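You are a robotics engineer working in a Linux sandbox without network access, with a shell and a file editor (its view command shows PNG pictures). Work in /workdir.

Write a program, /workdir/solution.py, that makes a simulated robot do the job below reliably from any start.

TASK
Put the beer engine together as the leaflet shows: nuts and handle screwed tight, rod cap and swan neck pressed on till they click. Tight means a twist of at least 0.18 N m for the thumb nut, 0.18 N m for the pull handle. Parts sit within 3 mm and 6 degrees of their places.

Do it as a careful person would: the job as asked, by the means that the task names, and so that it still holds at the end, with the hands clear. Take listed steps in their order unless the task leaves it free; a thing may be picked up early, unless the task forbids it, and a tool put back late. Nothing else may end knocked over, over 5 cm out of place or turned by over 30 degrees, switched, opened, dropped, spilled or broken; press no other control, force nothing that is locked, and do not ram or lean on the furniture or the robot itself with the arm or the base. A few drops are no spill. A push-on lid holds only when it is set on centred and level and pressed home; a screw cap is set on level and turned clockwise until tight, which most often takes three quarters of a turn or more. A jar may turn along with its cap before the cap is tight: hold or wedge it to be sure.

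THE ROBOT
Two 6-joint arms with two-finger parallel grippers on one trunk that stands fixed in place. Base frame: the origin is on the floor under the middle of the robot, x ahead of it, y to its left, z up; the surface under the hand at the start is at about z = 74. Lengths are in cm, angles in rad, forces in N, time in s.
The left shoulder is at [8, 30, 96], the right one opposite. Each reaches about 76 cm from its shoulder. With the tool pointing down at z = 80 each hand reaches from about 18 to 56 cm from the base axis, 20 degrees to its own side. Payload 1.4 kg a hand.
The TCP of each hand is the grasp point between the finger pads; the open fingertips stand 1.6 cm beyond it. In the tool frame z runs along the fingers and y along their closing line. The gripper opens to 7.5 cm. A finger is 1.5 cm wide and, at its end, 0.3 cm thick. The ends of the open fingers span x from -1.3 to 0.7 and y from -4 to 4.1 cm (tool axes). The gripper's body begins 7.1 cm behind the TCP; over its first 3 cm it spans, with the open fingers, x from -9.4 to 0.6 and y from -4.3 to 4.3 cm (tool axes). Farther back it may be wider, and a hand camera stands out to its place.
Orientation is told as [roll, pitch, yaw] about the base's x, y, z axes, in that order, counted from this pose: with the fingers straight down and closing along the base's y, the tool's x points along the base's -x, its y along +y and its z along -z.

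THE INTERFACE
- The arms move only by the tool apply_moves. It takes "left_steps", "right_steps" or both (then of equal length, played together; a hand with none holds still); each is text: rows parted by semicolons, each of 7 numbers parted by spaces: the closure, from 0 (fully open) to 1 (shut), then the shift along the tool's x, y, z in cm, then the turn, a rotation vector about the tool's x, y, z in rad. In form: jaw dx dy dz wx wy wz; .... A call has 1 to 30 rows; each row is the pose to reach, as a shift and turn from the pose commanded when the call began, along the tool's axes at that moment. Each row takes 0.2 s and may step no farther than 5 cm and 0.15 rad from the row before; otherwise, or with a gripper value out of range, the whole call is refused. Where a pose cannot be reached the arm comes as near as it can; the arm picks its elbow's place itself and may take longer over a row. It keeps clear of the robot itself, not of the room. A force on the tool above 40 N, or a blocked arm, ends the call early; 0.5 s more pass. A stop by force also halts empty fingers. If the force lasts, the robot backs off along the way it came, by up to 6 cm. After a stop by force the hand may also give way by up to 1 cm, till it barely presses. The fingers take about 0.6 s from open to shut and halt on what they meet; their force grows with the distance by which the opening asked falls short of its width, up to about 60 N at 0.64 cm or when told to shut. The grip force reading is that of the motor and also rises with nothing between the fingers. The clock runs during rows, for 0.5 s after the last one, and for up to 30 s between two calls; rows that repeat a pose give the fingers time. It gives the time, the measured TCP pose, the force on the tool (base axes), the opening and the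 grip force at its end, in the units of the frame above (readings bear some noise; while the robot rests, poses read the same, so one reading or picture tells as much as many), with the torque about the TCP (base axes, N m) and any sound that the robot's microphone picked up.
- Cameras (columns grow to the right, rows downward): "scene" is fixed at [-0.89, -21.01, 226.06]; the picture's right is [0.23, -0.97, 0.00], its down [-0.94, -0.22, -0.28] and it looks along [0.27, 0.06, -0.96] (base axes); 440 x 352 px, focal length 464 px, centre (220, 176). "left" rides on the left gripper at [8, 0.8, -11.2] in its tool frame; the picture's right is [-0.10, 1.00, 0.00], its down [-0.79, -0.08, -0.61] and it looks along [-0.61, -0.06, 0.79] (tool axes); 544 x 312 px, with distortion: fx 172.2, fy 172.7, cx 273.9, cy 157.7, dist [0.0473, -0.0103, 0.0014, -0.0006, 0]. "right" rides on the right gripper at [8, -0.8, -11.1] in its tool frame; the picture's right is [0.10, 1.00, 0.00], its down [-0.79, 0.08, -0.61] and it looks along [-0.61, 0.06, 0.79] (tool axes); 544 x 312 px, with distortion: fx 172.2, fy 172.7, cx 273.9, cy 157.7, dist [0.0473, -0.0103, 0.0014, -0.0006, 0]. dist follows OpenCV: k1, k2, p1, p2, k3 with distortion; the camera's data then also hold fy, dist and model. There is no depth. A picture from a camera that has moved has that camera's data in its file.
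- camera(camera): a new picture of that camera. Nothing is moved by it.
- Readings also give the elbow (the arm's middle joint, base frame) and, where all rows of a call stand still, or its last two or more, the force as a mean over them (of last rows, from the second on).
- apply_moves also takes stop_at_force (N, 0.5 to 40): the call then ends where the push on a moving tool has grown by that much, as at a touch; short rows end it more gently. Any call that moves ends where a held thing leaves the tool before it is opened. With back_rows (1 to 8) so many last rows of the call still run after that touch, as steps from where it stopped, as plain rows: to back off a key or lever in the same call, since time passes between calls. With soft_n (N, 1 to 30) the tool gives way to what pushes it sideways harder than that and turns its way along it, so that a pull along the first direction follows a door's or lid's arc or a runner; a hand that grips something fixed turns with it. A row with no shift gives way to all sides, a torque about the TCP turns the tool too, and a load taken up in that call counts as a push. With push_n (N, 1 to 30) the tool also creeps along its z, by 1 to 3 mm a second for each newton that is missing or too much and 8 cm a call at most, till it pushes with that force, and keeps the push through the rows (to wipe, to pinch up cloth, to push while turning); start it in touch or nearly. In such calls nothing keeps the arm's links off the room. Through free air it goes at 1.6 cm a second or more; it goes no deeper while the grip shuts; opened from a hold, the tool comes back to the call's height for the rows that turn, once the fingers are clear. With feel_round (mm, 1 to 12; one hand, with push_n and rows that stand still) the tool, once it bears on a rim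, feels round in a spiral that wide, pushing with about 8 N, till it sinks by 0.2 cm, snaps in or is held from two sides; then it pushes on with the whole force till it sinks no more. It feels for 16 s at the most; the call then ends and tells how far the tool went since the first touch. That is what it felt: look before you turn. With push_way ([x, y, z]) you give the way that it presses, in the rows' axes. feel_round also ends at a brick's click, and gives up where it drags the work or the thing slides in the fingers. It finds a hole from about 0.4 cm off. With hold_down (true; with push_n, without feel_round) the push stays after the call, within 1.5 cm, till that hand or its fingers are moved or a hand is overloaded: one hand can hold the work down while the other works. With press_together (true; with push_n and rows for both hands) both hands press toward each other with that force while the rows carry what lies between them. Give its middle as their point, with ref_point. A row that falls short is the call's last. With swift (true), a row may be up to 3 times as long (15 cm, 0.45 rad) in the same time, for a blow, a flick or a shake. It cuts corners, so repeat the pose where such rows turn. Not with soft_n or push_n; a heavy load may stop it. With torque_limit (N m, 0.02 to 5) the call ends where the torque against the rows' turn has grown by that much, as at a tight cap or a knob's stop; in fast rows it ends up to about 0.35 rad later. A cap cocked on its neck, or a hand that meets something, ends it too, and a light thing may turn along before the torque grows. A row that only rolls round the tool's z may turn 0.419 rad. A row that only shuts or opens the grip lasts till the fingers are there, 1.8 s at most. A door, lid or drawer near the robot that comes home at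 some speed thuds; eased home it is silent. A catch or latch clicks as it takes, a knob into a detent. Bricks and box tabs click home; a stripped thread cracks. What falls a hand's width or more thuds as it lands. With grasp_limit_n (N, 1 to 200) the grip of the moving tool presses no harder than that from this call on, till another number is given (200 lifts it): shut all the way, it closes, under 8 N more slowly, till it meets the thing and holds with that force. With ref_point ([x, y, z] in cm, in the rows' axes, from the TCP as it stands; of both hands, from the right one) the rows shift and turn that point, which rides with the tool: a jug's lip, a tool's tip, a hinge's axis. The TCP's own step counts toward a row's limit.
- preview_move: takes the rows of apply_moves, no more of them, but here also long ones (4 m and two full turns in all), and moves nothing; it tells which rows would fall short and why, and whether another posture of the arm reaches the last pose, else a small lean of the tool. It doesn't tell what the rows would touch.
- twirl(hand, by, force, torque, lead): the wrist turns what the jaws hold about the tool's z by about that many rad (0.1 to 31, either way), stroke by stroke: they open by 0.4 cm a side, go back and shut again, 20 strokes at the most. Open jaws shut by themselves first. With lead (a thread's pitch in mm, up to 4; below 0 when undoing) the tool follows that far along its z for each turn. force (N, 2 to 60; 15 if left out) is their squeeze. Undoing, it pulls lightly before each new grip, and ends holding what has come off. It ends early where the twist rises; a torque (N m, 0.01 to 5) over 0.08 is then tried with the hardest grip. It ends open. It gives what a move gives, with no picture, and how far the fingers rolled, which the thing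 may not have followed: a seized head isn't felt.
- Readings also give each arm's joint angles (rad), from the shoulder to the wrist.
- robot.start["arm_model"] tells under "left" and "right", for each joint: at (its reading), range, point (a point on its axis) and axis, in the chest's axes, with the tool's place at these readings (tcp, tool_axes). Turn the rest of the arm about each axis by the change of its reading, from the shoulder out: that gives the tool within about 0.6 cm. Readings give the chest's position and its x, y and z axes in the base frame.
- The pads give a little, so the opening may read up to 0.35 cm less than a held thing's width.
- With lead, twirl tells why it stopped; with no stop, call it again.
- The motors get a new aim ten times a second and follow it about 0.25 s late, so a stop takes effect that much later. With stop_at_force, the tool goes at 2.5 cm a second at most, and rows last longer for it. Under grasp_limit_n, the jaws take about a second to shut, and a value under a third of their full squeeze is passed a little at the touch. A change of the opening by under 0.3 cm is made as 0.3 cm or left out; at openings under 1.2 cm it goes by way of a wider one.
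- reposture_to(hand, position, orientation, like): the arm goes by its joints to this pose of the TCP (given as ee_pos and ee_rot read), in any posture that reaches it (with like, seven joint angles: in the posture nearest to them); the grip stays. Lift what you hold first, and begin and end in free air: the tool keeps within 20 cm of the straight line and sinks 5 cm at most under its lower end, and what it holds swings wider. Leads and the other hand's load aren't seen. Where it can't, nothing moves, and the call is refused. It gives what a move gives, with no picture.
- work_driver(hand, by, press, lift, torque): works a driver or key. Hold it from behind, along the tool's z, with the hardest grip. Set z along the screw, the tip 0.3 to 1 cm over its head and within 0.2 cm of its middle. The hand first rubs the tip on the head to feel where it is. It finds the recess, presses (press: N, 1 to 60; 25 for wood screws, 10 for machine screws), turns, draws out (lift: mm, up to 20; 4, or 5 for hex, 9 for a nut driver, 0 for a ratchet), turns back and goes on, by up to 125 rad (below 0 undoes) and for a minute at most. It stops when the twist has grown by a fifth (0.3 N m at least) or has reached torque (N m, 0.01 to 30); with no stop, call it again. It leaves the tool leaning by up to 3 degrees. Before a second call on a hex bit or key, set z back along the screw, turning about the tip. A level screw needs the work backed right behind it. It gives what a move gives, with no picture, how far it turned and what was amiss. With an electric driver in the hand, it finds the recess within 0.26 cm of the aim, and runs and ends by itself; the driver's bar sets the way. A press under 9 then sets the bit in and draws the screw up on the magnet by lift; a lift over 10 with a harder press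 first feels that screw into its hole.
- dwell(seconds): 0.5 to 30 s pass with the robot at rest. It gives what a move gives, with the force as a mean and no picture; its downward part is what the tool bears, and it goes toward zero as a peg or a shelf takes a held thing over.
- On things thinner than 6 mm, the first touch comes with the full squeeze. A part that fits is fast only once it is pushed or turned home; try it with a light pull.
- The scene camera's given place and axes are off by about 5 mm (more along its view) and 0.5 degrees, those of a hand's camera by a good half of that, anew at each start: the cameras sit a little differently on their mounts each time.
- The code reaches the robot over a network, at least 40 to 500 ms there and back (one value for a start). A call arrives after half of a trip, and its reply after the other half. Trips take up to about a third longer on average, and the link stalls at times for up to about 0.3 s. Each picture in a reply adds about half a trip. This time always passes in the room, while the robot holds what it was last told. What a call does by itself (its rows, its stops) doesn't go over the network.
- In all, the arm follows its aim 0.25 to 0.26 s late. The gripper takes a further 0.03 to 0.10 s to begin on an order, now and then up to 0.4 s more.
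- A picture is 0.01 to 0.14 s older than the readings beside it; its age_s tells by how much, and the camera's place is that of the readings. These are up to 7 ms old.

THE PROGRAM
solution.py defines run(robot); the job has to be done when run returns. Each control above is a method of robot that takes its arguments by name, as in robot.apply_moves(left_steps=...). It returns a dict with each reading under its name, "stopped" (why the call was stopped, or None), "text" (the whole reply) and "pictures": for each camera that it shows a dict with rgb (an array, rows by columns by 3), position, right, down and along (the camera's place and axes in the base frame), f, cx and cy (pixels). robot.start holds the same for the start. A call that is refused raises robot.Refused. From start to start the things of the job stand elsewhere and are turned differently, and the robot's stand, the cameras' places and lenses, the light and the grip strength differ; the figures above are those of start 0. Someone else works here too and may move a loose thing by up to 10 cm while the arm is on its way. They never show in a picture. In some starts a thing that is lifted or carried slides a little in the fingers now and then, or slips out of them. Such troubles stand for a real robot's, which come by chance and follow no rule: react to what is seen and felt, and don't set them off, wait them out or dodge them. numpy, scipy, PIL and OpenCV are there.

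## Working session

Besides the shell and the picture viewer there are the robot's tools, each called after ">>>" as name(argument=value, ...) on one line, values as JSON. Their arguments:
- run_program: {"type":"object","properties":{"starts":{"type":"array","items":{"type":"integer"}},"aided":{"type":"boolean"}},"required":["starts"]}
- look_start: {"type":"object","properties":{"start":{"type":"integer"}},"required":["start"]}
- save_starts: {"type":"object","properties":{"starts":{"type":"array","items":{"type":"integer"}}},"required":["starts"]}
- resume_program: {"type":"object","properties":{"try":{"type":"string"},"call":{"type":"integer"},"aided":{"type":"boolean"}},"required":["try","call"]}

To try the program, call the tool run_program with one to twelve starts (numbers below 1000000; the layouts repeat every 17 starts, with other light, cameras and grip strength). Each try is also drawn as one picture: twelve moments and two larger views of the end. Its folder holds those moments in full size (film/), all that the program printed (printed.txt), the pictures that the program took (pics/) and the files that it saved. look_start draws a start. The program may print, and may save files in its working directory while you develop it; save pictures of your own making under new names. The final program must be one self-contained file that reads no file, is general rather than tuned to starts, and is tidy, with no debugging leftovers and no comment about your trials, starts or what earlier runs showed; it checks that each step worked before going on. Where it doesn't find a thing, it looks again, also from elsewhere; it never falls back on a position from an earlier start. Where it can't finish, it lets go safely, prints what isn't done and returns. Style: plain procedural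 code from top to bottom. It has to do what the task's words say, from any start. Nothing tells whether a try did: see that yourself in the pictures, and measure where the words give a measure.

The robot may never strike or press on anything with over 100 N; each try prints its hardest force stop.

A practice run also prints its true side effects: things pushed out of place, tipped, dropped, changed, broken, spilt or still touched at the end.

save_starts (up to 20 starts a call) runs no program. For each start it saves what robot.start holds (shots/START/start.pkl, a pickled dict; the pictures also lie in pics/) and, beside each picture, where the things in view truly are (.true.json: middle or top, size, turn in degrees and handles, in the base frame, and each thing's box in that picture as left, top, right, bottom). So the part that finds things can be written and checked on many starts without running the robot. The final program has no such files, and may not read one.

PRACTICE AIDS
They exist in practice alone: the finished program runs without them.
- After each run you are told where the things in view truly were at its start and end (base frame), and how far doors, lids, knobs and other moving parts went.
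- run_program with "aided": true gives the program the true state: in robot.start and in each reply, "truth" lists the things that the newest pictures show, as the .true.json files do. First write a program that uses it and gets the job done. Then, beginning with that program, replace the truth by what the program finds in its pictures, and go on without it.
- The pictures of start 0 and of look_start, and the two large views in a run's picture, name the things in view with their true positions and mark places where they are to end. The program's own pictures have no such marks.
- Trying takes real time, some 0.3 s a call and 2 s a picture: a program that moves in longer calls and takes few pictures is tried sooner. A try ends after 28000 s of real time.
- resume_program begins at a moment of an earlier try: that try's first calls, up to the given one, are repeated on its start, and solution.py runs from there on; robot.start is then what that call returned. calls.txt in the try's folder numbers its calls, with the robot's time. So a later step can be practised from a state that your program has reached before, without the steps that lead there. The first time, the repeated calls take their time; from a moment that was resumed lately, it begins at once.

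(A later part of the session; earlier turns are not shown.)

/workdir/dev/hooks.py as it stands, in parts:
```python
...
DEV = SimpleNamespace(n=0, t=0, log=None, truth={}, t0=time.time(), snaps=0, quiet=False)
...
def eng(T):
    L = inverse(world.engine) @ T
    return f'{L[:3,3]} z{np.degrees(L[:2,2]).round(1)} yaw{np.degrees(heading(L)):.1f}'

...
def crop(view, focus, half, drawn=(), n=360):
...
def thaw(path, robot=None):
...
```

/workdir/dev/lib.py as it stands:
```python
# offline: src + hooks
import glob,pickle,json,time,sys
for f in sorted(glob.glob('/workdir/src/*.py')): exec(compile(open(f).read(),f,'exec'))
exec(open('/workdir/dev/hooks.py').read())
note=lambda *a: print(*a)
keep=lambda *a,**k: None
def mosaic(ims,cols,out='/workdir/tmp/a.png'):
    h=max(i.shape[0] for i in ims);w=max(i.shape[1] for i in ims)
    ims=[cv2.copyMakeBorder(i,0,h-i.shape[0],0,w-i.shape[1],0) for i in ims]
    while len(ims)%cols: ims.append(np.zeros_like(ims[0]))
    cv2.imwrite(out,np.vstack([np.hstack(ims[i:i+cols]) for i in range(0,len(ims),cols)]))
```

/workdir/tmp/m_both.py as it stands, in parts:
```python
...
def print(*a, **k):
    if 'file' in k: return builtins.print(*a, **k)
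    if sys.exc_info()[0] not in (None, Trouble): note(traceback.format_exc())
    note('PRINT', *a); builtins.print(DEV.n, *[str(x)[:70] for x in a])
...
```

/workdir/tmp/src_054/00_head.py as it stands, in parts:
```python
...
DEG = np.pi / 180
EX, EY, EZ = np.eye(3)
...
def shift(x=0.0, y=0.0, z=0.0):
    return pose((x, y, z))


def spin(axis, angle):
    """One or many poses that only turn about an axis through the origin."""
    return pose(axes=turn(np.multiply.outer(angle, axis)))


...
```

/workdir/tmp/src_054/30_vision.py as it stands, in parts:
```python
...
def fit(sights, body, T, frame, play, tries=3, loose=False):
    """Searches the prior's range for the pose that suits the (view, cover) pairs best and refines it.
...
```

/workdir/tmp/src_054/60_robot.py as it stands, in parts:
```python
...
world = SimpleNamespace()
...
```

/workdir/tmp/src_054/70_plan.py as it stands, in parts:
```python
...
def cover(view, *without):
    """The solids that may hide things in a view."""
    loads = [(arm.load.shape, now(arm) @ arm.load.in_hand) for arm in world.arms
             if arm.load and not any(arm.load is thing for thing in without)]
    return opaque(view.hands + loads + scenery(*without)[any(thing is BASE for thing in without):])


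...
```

```bash
cd /workdir && export OMP_NUM_THREADS=1; cat > tmp/neck1.py <<'E'
exec(open("/workdir/dev/lib.py").read())
ims=[]
for r,n in (('054_start54','1030'),('054_start55','156[12]'),('054_start60','1183'),('054_start65','092[12]')):
    d=thaw(sorted(glob.glob(f'runs/{r}/ck/{n}_v_measure_swan*'))[0]); part,views=d['part'],d['views']
    t=[t for t in DEV.last if t['name']=='swan neck'][0]
    T=world.engine@part.seat@spin(EZ,(t['yaw']+90)*DEG)
    s=[(v,cover(v,part)) for v in views]
    a=fit(s,part.shape,part.T,part.T,(.01,)*3+(.001,)*3,1,True); b=fit(s,part.shape,T,T,(.07,.07,.15,.012,.012,.01),5,True)
    print(r,eng(a.T),a.scores,'|',eng(b.T),b.scores,b.x[-2:],t['yaw'],t['tilt'],t['foot_top_z'])
    for TT in (a.T,b.T):
        ims.append(crop(views[0],(T@shift(-2.5,0,8.5))[:3,3],9.5,[(part.shape,TT,s[0][1])],n=440))
mosaic(ims,4)
E
python3 tmp/neck1.py
```

```text
054_start54 [-4.85  0.47 10.72] z[-0.3 -1.2] yaw0.4 [0.36 0.41] | [-4.62  0.02 10.8 ] z[-0.5  0.4] yaw1.8 [0.33 0.33] [0.77 0.03] -88.0 1 [84.8, 101.4]
054_start55 [-4.89  0.58 10.74] z[ 0.4 -1.5] yaw0.2 [0.38 0.31] | [-4.6   0.01 10.85] z[-0.2  0.2] yaw-0.1 [0.4  0.24] [0.45 0.05] -90.0 1 [84.8, 101.4]
054_start60 [-4.78  0.49 10.99] z[-0.2 -1.1] yaw0.5 [0.43 0.31] | [-4.57  0.03 10.73] z[0.5 1. ] yaw3.6 [0.31 0.26] [ 0.48 -0.02] -86.0 4 [84.6, 101.5]
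054_start65 [-4.65  0.16 10.79] z[ 0.4 -0.4] yaw0.2 [0.41 0.27] | [-4.57  0.03 10.82] z[-0.1  0.2] yaw-0.1 [0.41 0.27] [0.29 0.  ] -90.0 0 [84.9, 101.5]
```

View /workdir/tmp/a.png

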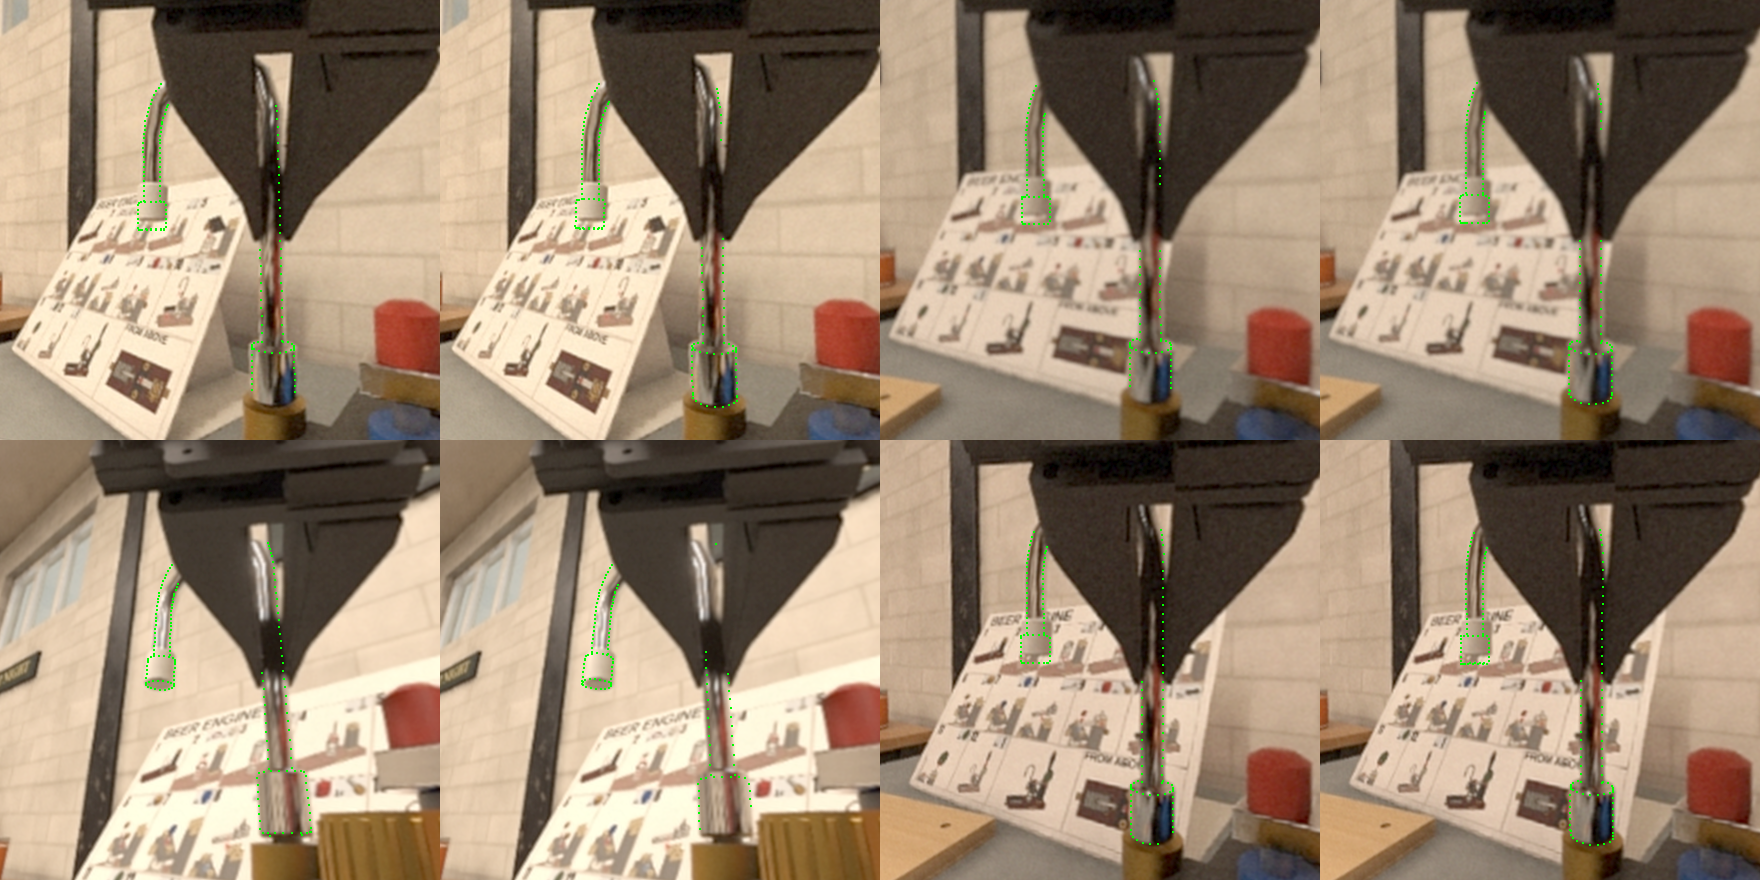

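```bash
cd /workdir && wc -l src/*.py && cat src/00_head.py src/10_shapes.py src/20_arm.py
```

```text
    90 src/00_head.py
   159 src/10_shapes.py
    37 src/20_arm.py
   174 src/30_vision.py
   175 src/40_models.py
   114 src/50_hand.py
   180 src/60_robot.py
   391 src/70_plan.py
   153 src/72_find.py
    84 src/75_calibrate.py
   174 src/78_survey.py
   218 src/80_handle.py
   143 src/85_seat.py
   220 src/86_finish.py
    42 src/88_steps.py
   137 src/90_main.py
  2491 total
"""Assembles the beer engine of the leaflet with two arms and their hand cameras.

Lengths are in cm, poses are 4 x 4 matrices, and "the engine frame" has its origin on the
table under the boss, x toward the post and y away from the name plate.
"""
import re
from contextlib import contextmanager, suppress
from types import SimpleNamespace

import cv2
import numpy as np
from numpy.linalg import inv as inverse
from scipy.sparse.csgraph import dijkstra
from scipy.spatial.transform import Rotation

TABLE = 74.0
DEG = np.pi / 180
EX, EY, EZ = np.eye(3)


# ---------------------------------------------------------------- poses

def turn(vector):
    """Rotation matrices of one or many rotation vectors."""
    return Rotation.from_rotvec(vector).as_matrix()


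def pose(place=(0, 0, 0), axes=np.eye(3)):
    """One or many poses from places and rotation matrices."""
    place, axes = np.asarray(place, float), np.asarray(axes, float)
    out = np.zeros(np.broadcast_shapes(place.shape[:-1], axes.shape[:-2]) + (4, 4))
    out[..., :3, :3], out[..., :3, 3], out[..., 3, 3] = axes, place, 1
    return out


def shift(x=0.0, y=0.0, z=0.0):
    return pose((x, y, z))


def spin(axis, angle):
    """One or many poses that only turn about an axis through the origin."""
    return pose(axes=turn(np.multiply.outer(angle, axis)))


def carry(T, points):
    """Points (n x 3) taken through one or many poses."""
    return np.asarray(points) @ np.swapaxes(T[..., :3, :3], -1, -2) + T[..., None, :3, 3]


def twist(step):
    """The pose of a shift and a rotation vector, given as six numbers."""
    step = np.asarray(step, float)
    return pose(step[..., :3], turn(step[..., 3:]))


def untwist(T):
    return np.concatenate([T[..., :3, 3], Rotation.from_matrix(T[..., :3, :3]).as_rotvec()], -1)


def between(A, B, share):
    """Poses on the straight way from A to B."""
    return A @ twist(np.multiply.outer(share, untwist(inverse(A) @ B)))


def turned(T, axis, angle):
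    """A pose after one or many clockwise turns about the z of the axis's frame."""
    return axis @ spin(EZ, -angle) @ inverse(axis) @ T


def unit(v):
    return v / (np.linalg.norm(v, axis=-1, keepdims=True) + 1e-12)


def length(v):
    return np.linalg.norm(v, axis=-1)


def upright_to(direction):
    """The shortest rotation that takes z to the direction."""
    axis = np.cross(EZ, unit(direction))
    angle = np.arctan2(length(axis), unit(direction)[2])
    return turn(angle * (unit(axis) if length(axis) > 1e-9 else EX))


def heading(T):
    return np.arctan2(T[1, 0], T[0, 0])


def wrap(angle):
    return (angle + np.pi) % (2 * np.pi) - np.pi


# ---------------------------------------------------------------- solids

def box(x0, x1, y0, y1, z0, z1, colour, at=np.eye(4)):
    low, high = np.array([x0, y0, z0], float), np.array([x1, y1, z1], float)
    return [SimpleNamespace(round=False, T=at @ pose((low + high) / 2), size=abs(high - low) / 2, bore=0,
                            colour=colour, rims=(1, 1))]


def disc(radius, z0, z1, colour, at=np.eye(4), bore=0, top=None, rims=(1, 1)):
    """A cylinder, tube or cone along the z of the frame; rims tells which ends show an edge."""
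    return [SimpleNamespace(round=True, T=at @ shift(z=(z0 + z1) / 2), bore=bore, colour=colour, rims=rims,
                            size=np.array([radius, radius if top is None else top, (z1 - z0) / 2]))]


def lathe(profile, colour):
    """A smooth body of revolution through (radius, z) pairs."""
    return [solid for (r0, z0), (r1, z1) in zip(profile, profile[1:])
            for solid in disc(r0, z0, z1, colour, top=r1, rims=(0, 0))]


def pipe(points, radius, colour):
    points = np.array(points, float)
    return [solid for a, b in zip(points, points[1:])
            for solid in disc(radius, 0, length(b - a), colour, pose(a, upright_to(b - a)), rims=(0, 0))]


def circle(radius, at, stretch=1.0):
    """The edge of a hole or of an oval, as places and tangents."""
    a = stations(2 * np.pi * radius, 12) * 2 * np.pi
    places = radius * np.stack([np.cos(a), stretch * np.sin(a), 0 * a], 1)
    tangents = unit(np.stack([-np.sin(a), stretch * np.cos(a), 0 * a], 1))
    return np.hstack([carry(at, places), tangents @ at[:3, :3].T])


def line(a, b):
    a, b = np.array(a, float), np.array(b, float)
    places = a + np.outer(stations(length(b - a), 1), b - a)
    return np.hstack([places, np.tile(unit(b - a), (len(places), 1))])


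def stations(span, least):
    """Evenly spread shares of a span, a few millimetres apart."""
    n = max(least, int(round(span / (0.2 + span / 70))))
    return (np.arange(n) + 0.5) / n


def solid_edges(s):
    if s.round:
        return [circle(r, s.T @ shift(z=side * s.size[2]))
                for side, outer, shown in zip((-1, 1), s.size, s.rims) if shown for r in (outer, s.bore) if r]
    corners = np.array([(x, y, z) for x in (-1, 1) for y in (-1, 1) for z in (-1, 1)])
    world = carry(s.T, corners * s.size)
    return [line(world[i], world[j]) for i in range(8) for j in range(i) if i ^ j in (1, 2, 4)]


def solid_flanks(s):
    """Stations along the axis of a round solid: place, axis, radius and taper."""
    share = stations(2 * s.size[2], 1)
    places = carry(s.T, np.outer(2 * share - 1, EZ) * s.size[2])
    radii = s.size[0] + share * (s.size[1] - s.size[0])
    taper = (s.size[1] - s.size[0]) / (2 * s.size[2])
    return np.column_stack([places, np.tile(s.T[:3, 2], (len(share), 1)), radii, 0 * share + taper])


def shape(solids, marks=(), unseen=()):
    """A body made of solids. Marks are further edges; unseen solids fill space but show no edge."""
    edges = [e for s in solids for e in solid_edges(s)] + list(marks)
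    flanks = [solid_flanks(s) for s in solids if s.round]
    every = list(solids) + list(unseen)
    return SimpleNamespace(
        edges=np.vstack(edges + [np.zeros((0, 6))]), flanks=np.vstack(flanks + [np.zeros((0, 8))]),
        T=np.array([s.T for s in every]), size=np.array([s.size for s in every]),
        bore=np.array([s.bore for s in every], float), round=np.array([s.round for s in every]),
        colour=np.array([s.colour for s in every]))


def gather(placed):
    """The solids of several (shape, pose) pairs as one body without edges."""
    body = {k: np.concatenate([getattr(s, k) for s, _ in placed]) for k in ("size", "bore", "round", "colour")}
    return SimpleNamespace(T=np.concatenate([T @ s.T for s, T in placed]), **body)


def merge(placed):
    """Several (shape, pose) pairs as one shape."""
    body = gather(placed)
    body.edges, body.flanks = (np.vstack([np.hstack([carry(T, rows[:, :3]), rows[:, 3:6] @ T[:3, :3].T, rows[:, 6:]])
                                          for rows, T in ((getattr(s, k), T) for s, T in placed)]) for k in ("edges", "flanks"))
    return body


def subset(body, keep):
    return SimpleNamespace(**{k: getattr(body, k)[keep] for k in ("T", "size", "bore", "round", "colour")})


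def distances(body, points):
    """Signed distance of each point (n x 3) from each solid, as solids x n."""
    q = np.abs((points.astype("f4") - body.T[:, None, :3, 3].astype("f4")) @ body.T[:, :3, :3].astype("f4"))
    size, is_round = body.size.astype("f4")[:, None], body.round[:, None]
    radial = np.hypot(q[..., 0], q[..., 1])
    bore = np.where(body.bore > 0, body.bore, -99).astype("f4")[:, None]
    a = np.where(is_round, radial - size[..., :2].max(-1), q[..., 0] - size[..., 0])
    b = np.where(is_round, bore - radial, q[..., 1] - size[..., 1])
    c = q[..., 2] - size[..., 2]
    outside = np.sqrt(np.maximum(a, 0) ** 2 + np.maximum(b, 0) ** 2 + np.maximum(c, 0) ** 2)
    return outside + np.minimum(np.maximum(np.maximum(a, b), c), 0)


def gaps(body, centres, radii, most=2.5):
    """For each set of balls (sets x balls x 3), the least distance from the solids, up to most."""
    flat = centres.reshape(-1, 3).astype("f4")
    radii = np.broadcast_to(radii, centres.shape[:-1]).ravel().astype("f4")
    least, columns, reach = np.full(len(flat), most, "f4"), flat.T.copy(), radii + np.float32(most)
    half = np.where(body.round[:, None], np.maximum(body.size, body.size[:, [1, 0, 2]]), body.size)
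    half, middle = (np.abs(body.T[:, :3, :3]) @ half[..., None])[..., 0].astype("f4"), body.T[:, :3, 3].astype("f4")
    low, high = (columns - reach).min(1, initial=1e3), (columns + reach).max(1, initial=-1e3)
    for i in np.flatnonzero(np.all((middle + half > low) & (middle - half < high), 1)):
        near = np.flatnonzero(np.abs(columns[2] - middle[i, 2]) - reach < half[i, 2])
        for axis in (1, 0):
            near = near[np.abs(columns[axis, near] - middle[i, axis]) - reach[near] < half[i, axis]]
        if len(near):
            least[near] = np.minimum(least[near], distances(subset(body, [i]), flat[near])[0] - radii[near])
    return least.reshape(centres.shape[:-1]).min(-1)


def first_hits(body, eye, targets, swell=0.0):
    """For each solid, the share of the way from the eye at which each sight line enters it."""
    axes = body.T[:, :3, :3]
    o = ((eye - body.T[:, None, :3, 3]) @ axes).astype("f4")
    d = ((targets - eye) @ axes).astype("f4") + np.float32(1e-7)
    size, is_round = np.maximum(body.size + swell, 1e-3).astype("f4")[:, None], body.round[:, None]
    middle, half = -o / d, size / np.abs(d)
    near, far = middle - half, middle + half
    a = d[..., 0] ** 2 + d[..., 1] ** 2
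    closest = -(o[..., 0] * d[..., 0] + o[..., 1] * d[..., 1]) / a
    miss = (o[..., 0] * d[..., 1] - o[..., 1] * d[..., 0]) ** 2 / a
    outer = np.sqrt(np.maximum(size[..., :2].min(-1) ** 2 - miss, 0) / a)
    inner = np.sqrt(np.maximum(np.maximum(body.bore - swell, 0)[:, None] ** 2 * (body.bore > 0)[:, None] - miss, 0) / a)
    enter = np.maximum(np.where(is_round, closest - outer, np.maximum(near[..., 0], near[..., 1])), near[..., 2])
    leave = np.minimum(np.where(is_round, closest + outer, np.minimum(far[..., 0], far[..., 1])), far[..., 2])
    enter = np.where(np.abs(enter - closest) < inner, closest + inner, enter)
    return np.where((enter < leave) & (enter > 0), enter, np.inf)


def outline(body, eye):
    """Edge and silhouette points of a shape with their tangents, for an eye in the shape's frame."""
    centre, axis, radius, taper = np.split(body.flanks, [3, 6, 7], 1)
    view = eye - centre
    along = np.sum(view * axis, 1, keepdims=True)
    across = view - along * axis
    cos = np.clip((radius + taper * along) / (length(across)[:, None] + 1e-9), -1, 1)
    rows = [body.edges]
    for side in (-1, 1):
        out = cos * unit(across) + side * np.sqrt(1 - cos ** 2) * np.cross(axis, unit(across))
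        rows.append(np.hstack([centre + radius * out, unit(axis + taper * out)]))
    real = np.concatenate([np.ones(len(body.edges), bool), np.tile(np.abs(cos[:, 0]) < 0.97, 2)])
    rows = np.vstack(rows)
    return rows[:, :3], rows[:, 3:], real


# ---------------------------------------------------------------- the arms' kinematics

SIDE = {"left": 1, "right": -1}
UPPER, FORE, WRIST, HAND, CRANK, ELBOW = 26.4, 25.226, 7.4, 16.62, 4.4, 0.24
DOWN = np.diag([-1.0, 1, -1])
JOINT_AXES = (EZ, EY, EY, EY, -EX, EZ)


def joints(hand, T):
    """Joint angles for one or many tool poses, all counted as on the right arm; NaN out of reach."""
    x, y, z = T[..., :3, 0], T[..., :3, 1], T[..., :3, 2]
    wrist = T[..., :3, 3] - CRANK * x - HAND * z - (6, 30 * SIDE[hand], 96)
    swing = np.arctan2(wrist[..., 1], wrist[..., 0])
    outward = np.stack([np.cos(swing), np.sin(swing), 0 * swing], -1)
    dip = np.arctan2(np.sum(z * outward, -1), z[..., 2]) % (2 * np.pi)
    lean = np.arcsin(np.clip(np.sum(z * np.cross(EZ, outward), -1), -1, 1))
    far, high = length(wrist[..., :2]) - 2 - WRIST * np.sin(dip), wrist[..., 2] - WRIST * np.cos(dip)
    cos = (far ** 2 + high ** 2 - UPPER ** 2 - FORE ** 2) / (2 * UPPER * FORE)
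    cos = np.where(np.abs(cos) <= 1.06, np.clip(cos, -1, 1), np.nan)
    bend = np.arccos(cos)
    lift = np.arctan2(far, high) - np.arctan2(FORE * np.sin(bend), UPPER + FORE * cos)
    below = outward * np.cos(dip)[..., None] - np.multiply.outer(np.sin(dip), EZ)
    roll = np.arctan2(-np.sum(y * below, -1), np.sum(x * below, -1))
    return np.stack([swing, lift, bend + ELBOW, dip - lift - bend - ELBOW, lean, roll], -1)


def links(hand, q):
    """The frames after each joint, and last the tool's, for one or many sets of joint angles."""
    forearm = FORE * np.array([-np.sin(ELBOW), 0, np.cos(ELBOW)])
    offsets = [(6, 30 * SIDE[hand], 96), (2, 0, 0), (0, 0, UPPER), forearm, (0, 0, WRIST), (0, 0, 0)]
    frames, T = [], np.eye(4)
    for offset, axis, angle in zip(offsets, JOINT_AXES, np.moveaxis(q, -1, 0)):
        T = T @ pose(offset) @ spin(axis, angle)
        frames.append(T)
    return frames + [T @ shift(CRANK, 0, HAND)]
```

```bash
cd /workdir && cat src/80_handle.py
```

```text
# ---------------------------------------------------------------- taking and carrying parts

CAMERA_PLAY = np.array([0.12, 0.12, 0.12, 0.004, 0.004, 0.004])
SLID_PLAY = np.array([0.45, 0.08, 0.45, 0.03, 0.15, 0.03])
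SEATED_PLAY = np.array([0.08, 0.08, 0.08, 0.006, 0.006, 0.015])


def centre_of(part):
    return pose(carry(part.T, [part.kind.middle])[0])


def sight(view, part, play, least):
    """Finds a resting part near where it is thought to be. A small miss is mostly the arm's own."""
    found = fit([(view, cover(view, part))], part.shape, part.T, centre_of(part), play, 5, True)
    if found.count > 20 and found.score < least * 0.6 ** part.doubts:
        part.doubts += 1
        raise Trouble(f"the {part.name} is not where it was")
    back = pose((carry(part.T, [part.kind.middle]) - carry(found.T, [part.kind.middle]))[0] * (0.7, 0.7, 1))
    part.T, view.T, view.arm.stand = back @ found.T, back @ view.T, back @ view.arm.stand
    return found


def close_in(arm, part, T, step):
    """Glides the open hand toward a part. It has to meet nothing, though a touch is borne the more grips have failed."""
    glide(arm, T, step)
    if length(arm.force * (0.6, 0.6, 1)) > 7 + 3 * len(part.failures):
        raise Trouble(f"the hand met something on its way to the {part.name}")


def take(part, move):
    """Looks at a part, grips it as planned and lifts it."""
    arm, wide = move.arm, min(move.width + 1.4, OPEN)
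    arm.stand, relative = arm.base, inverse(part.T) @ move.take
    before = pose(move.approach) @ move.take
    above = pose([(*(back * move.approach[:2]), up) for up in (7, 5, 3, 0) for back in (0, 0.6, 1.2)]) @ before
    travel(arm, above[np.argmax(ease(arm, above, wide, obstacles(), 1.5) > 0.5)], wide)
    found = sight(look(arm), part, (0.7, 0.7, 0.3, part.lean, part.lean, 0.1), 0.18)
    before = pose(move.approach) @ part.T @ relative
    travel(arm, before)
    settle(arm, before, 0.2, 1)
    found = sight(look(arm), part, np.hstack([found.play, 0.06 * np.eye(6, 3)]), 0.15)
    arm.way_back = move.approach
    close = pose(0.2 * move.approach) @ part.T @ relative
    close_in(arm, part, close, 0.9)
    learn_lag(arm, close, 0.7)
    sight(look(arm), part, np.hstack([found.play, 0.04 * np.eye(6, 3)]), 0.05)
    goal = part.T @ relative
    close_in(arm, part, goal, 0.3)
    settle(arm, goal, 0.15, 1)
    for squeeze in (6, part.kind.squeeze):
        set_jaws(arm, 0, grasp_limit_n=squeeze)
    if not -0.45 < arm.width - move.width < 0.25:
        raise Trouble(f"the hand shut to {arm.width} cm on the {part.name}")
    arm.load, part.in_hand, part.move, move.held = part, inverse(move.G), move, arm.width
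    arm.way_back = part.lift
    glide(arm, pose(part.lift) @ goal, 1.2)
    arm.way_back, part.lift, part.lean, part.doubts = None, 2.5 * EZ, 0.008, 0


def holds(arm):
    return arm.load is not None and arm.width > arm.load.move.held - min(0.5, 0.5 * arm.load.move.held)


def grip_play(part):
    """How a held part may sit off its place in the hand; a small one is hardly turned by its weight."""
    lever = length(carry(part.in_hand, part.shape.edges[:, :3])[:, ::2]).max()
    roll = np.r_[0, 0, 0, 0.05 * (part.move.width in part.kind.rolls) * part.in_hand[:3, 2]]
    return np.linalg.cholesky(np.diag([0.15, 0.04, 0.15, 0.012, 0.005 * (lever + 1), 0.012]) ** 2 + np.outer(roll, roll))


def find_in_hand(part, views, give, expected):
    """Fits the held part to views. It is taken to have slid only where that suits them clearly better."""
    sights, tool = [(view, cover(view, part)) for view in views], views[0].tool
    found = fit(sights, part.shape, tool @ part.in_hand, tool, give * grip_play(part), 4, True)
    for margin in (0.13, 0.04, 0.04) * int(found.score < expected):
        slid = fit(sights, part.shape, found.T, tool, np.hstack([np.diag(SLID_PLAY), grip_play(part)]), 8, True)
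        if slid.score < found.score + margin / len(views):
            break
        found = slid
    part.T, part.in_hand, part.score = found.T, inverse(tool) @ found.T, found.score
    return found


def held_grips(part):
    """The grip on a held part as it was measured and on the way to the planned one, and how much each counts."""
    return between(inverse(part.in_hand), part.move.G, np.linspace(0, 1, 4)), np.full(4, part.move.width), 0.2 ** np.arange(4)


def check_grip(arm):
    if not holds(arm):
        raise Trouble(f"the {arm.load.name} slipped out of the hand")


def check_load(arm):
    """Finds how the part truly sits in the hand."""
    check_grip(arm)
    find_in_hand(arm.load, [look(arm)], 1, 0.25)


def locate(view, play, *without):
    """Corrects where a view was taken from by the engine in it, without play as a new sighting; tells whether it could."""
    camera = sight_engine(view) if play is None else None
    hiding, body = landmark(view, *without)
    for doubt in [2.5 * CAMERA_PLAY] if play is None else [play, 2.5 * play]:
        if camera is None:
            found = fit([(view, hiding)], body, world.engine, pose(view.tool[:3, 3]), doubt, 4)
            camera = world.engine @ inverse(found.T) @ view.T if found.score > 0.27 and found.count > 50 else None
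    if camera is not None:
        view.T, view.tool = camera, camera @ inverse(view.arm.mount)
        view.hands[0] = view.hands[0][0], view.tool
    return camera is not None


def seat_sights(views, part):
    """The views that can be located by the engine, or else all of them, each with the solids that may hide a part in it."""
    return [(view, cover(view, part)) for view in [view for view in views if locate(view, CAMERA_PLAY, part)] or views]


def find_hand(arm, play, *without):
    """Corrects where a hand is by the engine in a new picture of its camera."""
    view = look(arm)
    locate(view, play, *without)
    arm.stand = view.tool @ inverse(now(arm)) @ arm.stand


def measure(arm, support=None, afresh=False, bearing=False):
    """Finds both hands, the held part and what it is to sit on, all against the engine, in two new pictures.

    A hand that bears on something bends away from its readings, so its calibration stays as it is.
    """
    check_grip(arm)
    part, views = arm.load, [look(arm), look(other(arm))]
    locate(views[0], None if afresh else CAMERA_PLAY * (1, 1, 2.5 if bearing else 1, 1, 1, 1) * (1 + arm.bearing / 20))
    if afresh:
        locate(views[1], None)
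    views[1].hands[1] = views[0].hands[0]
    find_in_hand(part, views, 1.4 if afresh or bearing else 0.7, 1 if afresh else 0.8 * part.score)
    frame = pose(part.T[:3, 3])

    def play(slot, T, doubt):
        out = np.zeros((6, 28))
        out[:, 6 * slot:6 * slot + 6] = untwist(inverse(frame) @ moved(frame, T, 1e-3 * doubt.T)).T / 1e-3
        return out

    cameras = [play(slot, view.tool, 0.5 * np.diag(CAMERA_PLAY)) for slot, view in enumerate(views)]
    bodies = [(part, cameras[0] + play(2, views[0].tool, 0.6 * grip_play(part)))]
    if support:
        bodies.append((support, play(3, centre_of(support), np.diag(SEATED_PLAY))))
    pairs, columns = [], iter(np.eye(28)[24:])
    for view, camera in zip(views, cameras):
        pairs.append((view, *landmark(view, support), world.engine, -camera))
        pairs += [(view, cover(view, thing), thing.shape, thing.T,
                   own - camera + np.outer(ray_play(view, thing.shape, thing.T, frame), next(columns)))
                  for thing, own in bodies]
    found = refine(pairs, frame, np.zeros(28), (2.5, 1.6, 1.4))
    for view, camera in zip(views, cameras):
        view.tool = moved(view.tool, frame, camera @ found.x)
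        view.T = view.tool @ view.arm.mount
        if not bearing:
            view.arm.stand = view.tool @ inverse(now(view.arm)) @ view.arm.stand
    for thing, own in bodies:
        thing.T = moved(thing.T, frame, own @ found.x)
    part.in_hand, side = inverse(views[0].tool) @ part.T, len(bodies) + 2
    part.sure = found.scores[side] > 0.13 or found.counts[side] < 25
    found.views = views
    return found


def put_down(part, move):
    """Sets the held part on the table and lets go."""
    arm = move.arm
    check_load(arm)
    goal = move.place @ inverse(part.in_hand)
    travel(arm, shift(z=2) @ goal)
    glide(arm, shift(z=0.5) @ goal)
    settle(arm, shift(z=0.5) @ goal, 0.12, 1)
    glide(arm, shift(z=-0.1) @ goal, 0.3)
    let_go(arm, move, 1.2)
    part.T = move.place


def lay_aside(part, move):
    """Puts the held part on the table, wherever the present grip allows: as it rests by itself, or as nearly so as can be."""
    G, widths, worth = held_grips(part)
    for scatter in (0, 0.2, 0.4, 0.6, 1, 2):
        ups = np.repeat(part.kind.rests[:, 2, :3], 3 if scatter else 1, 0)
        places, steady = table_places(part, resting(part.shape, ups + world.chance.normal(0, scatter, ups.shape)))
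        score, tools, backs = stands(move.arm, part, places, G, widths, 2.5 * EZ, 1.2, 3)
        if score.max() > 0:
            best = np.unravel_index(np.argmax(score * steady * worth * world.chance.uniform(0.8, 1, score.shape)), score.shape)
            move.place, move.back = tools[best] @ inverse(G[best[1]]), backs[best]
            return put_down(part, move)
    raise Trouble(f"the {part.name} cannot be put down")


def let_go(arm, move, wider):
    arm.load, arm.way_back = None, move.back
    set_jaws(arm, min(move.width + wider, OPEN))
    back_off(arm)


def back_off(arm):
    """Draws the hand away from what its fingers are round."""
    way, arm.way_back = arm.way_back, None
    if way is not None:
        glide(arm, pose(way) @ now(arm), 1.0)


def free_hand(arm):
    """Draws a hand back from its work, and opens it first unless it holds its part."""
    if not holds(arm):
        arm.load = None
        if arm.way_back is not None:
            set_jaws(arm, min(arm.width + 0.8, OPEN))
    back_off(arm)
    resync(arm)
```

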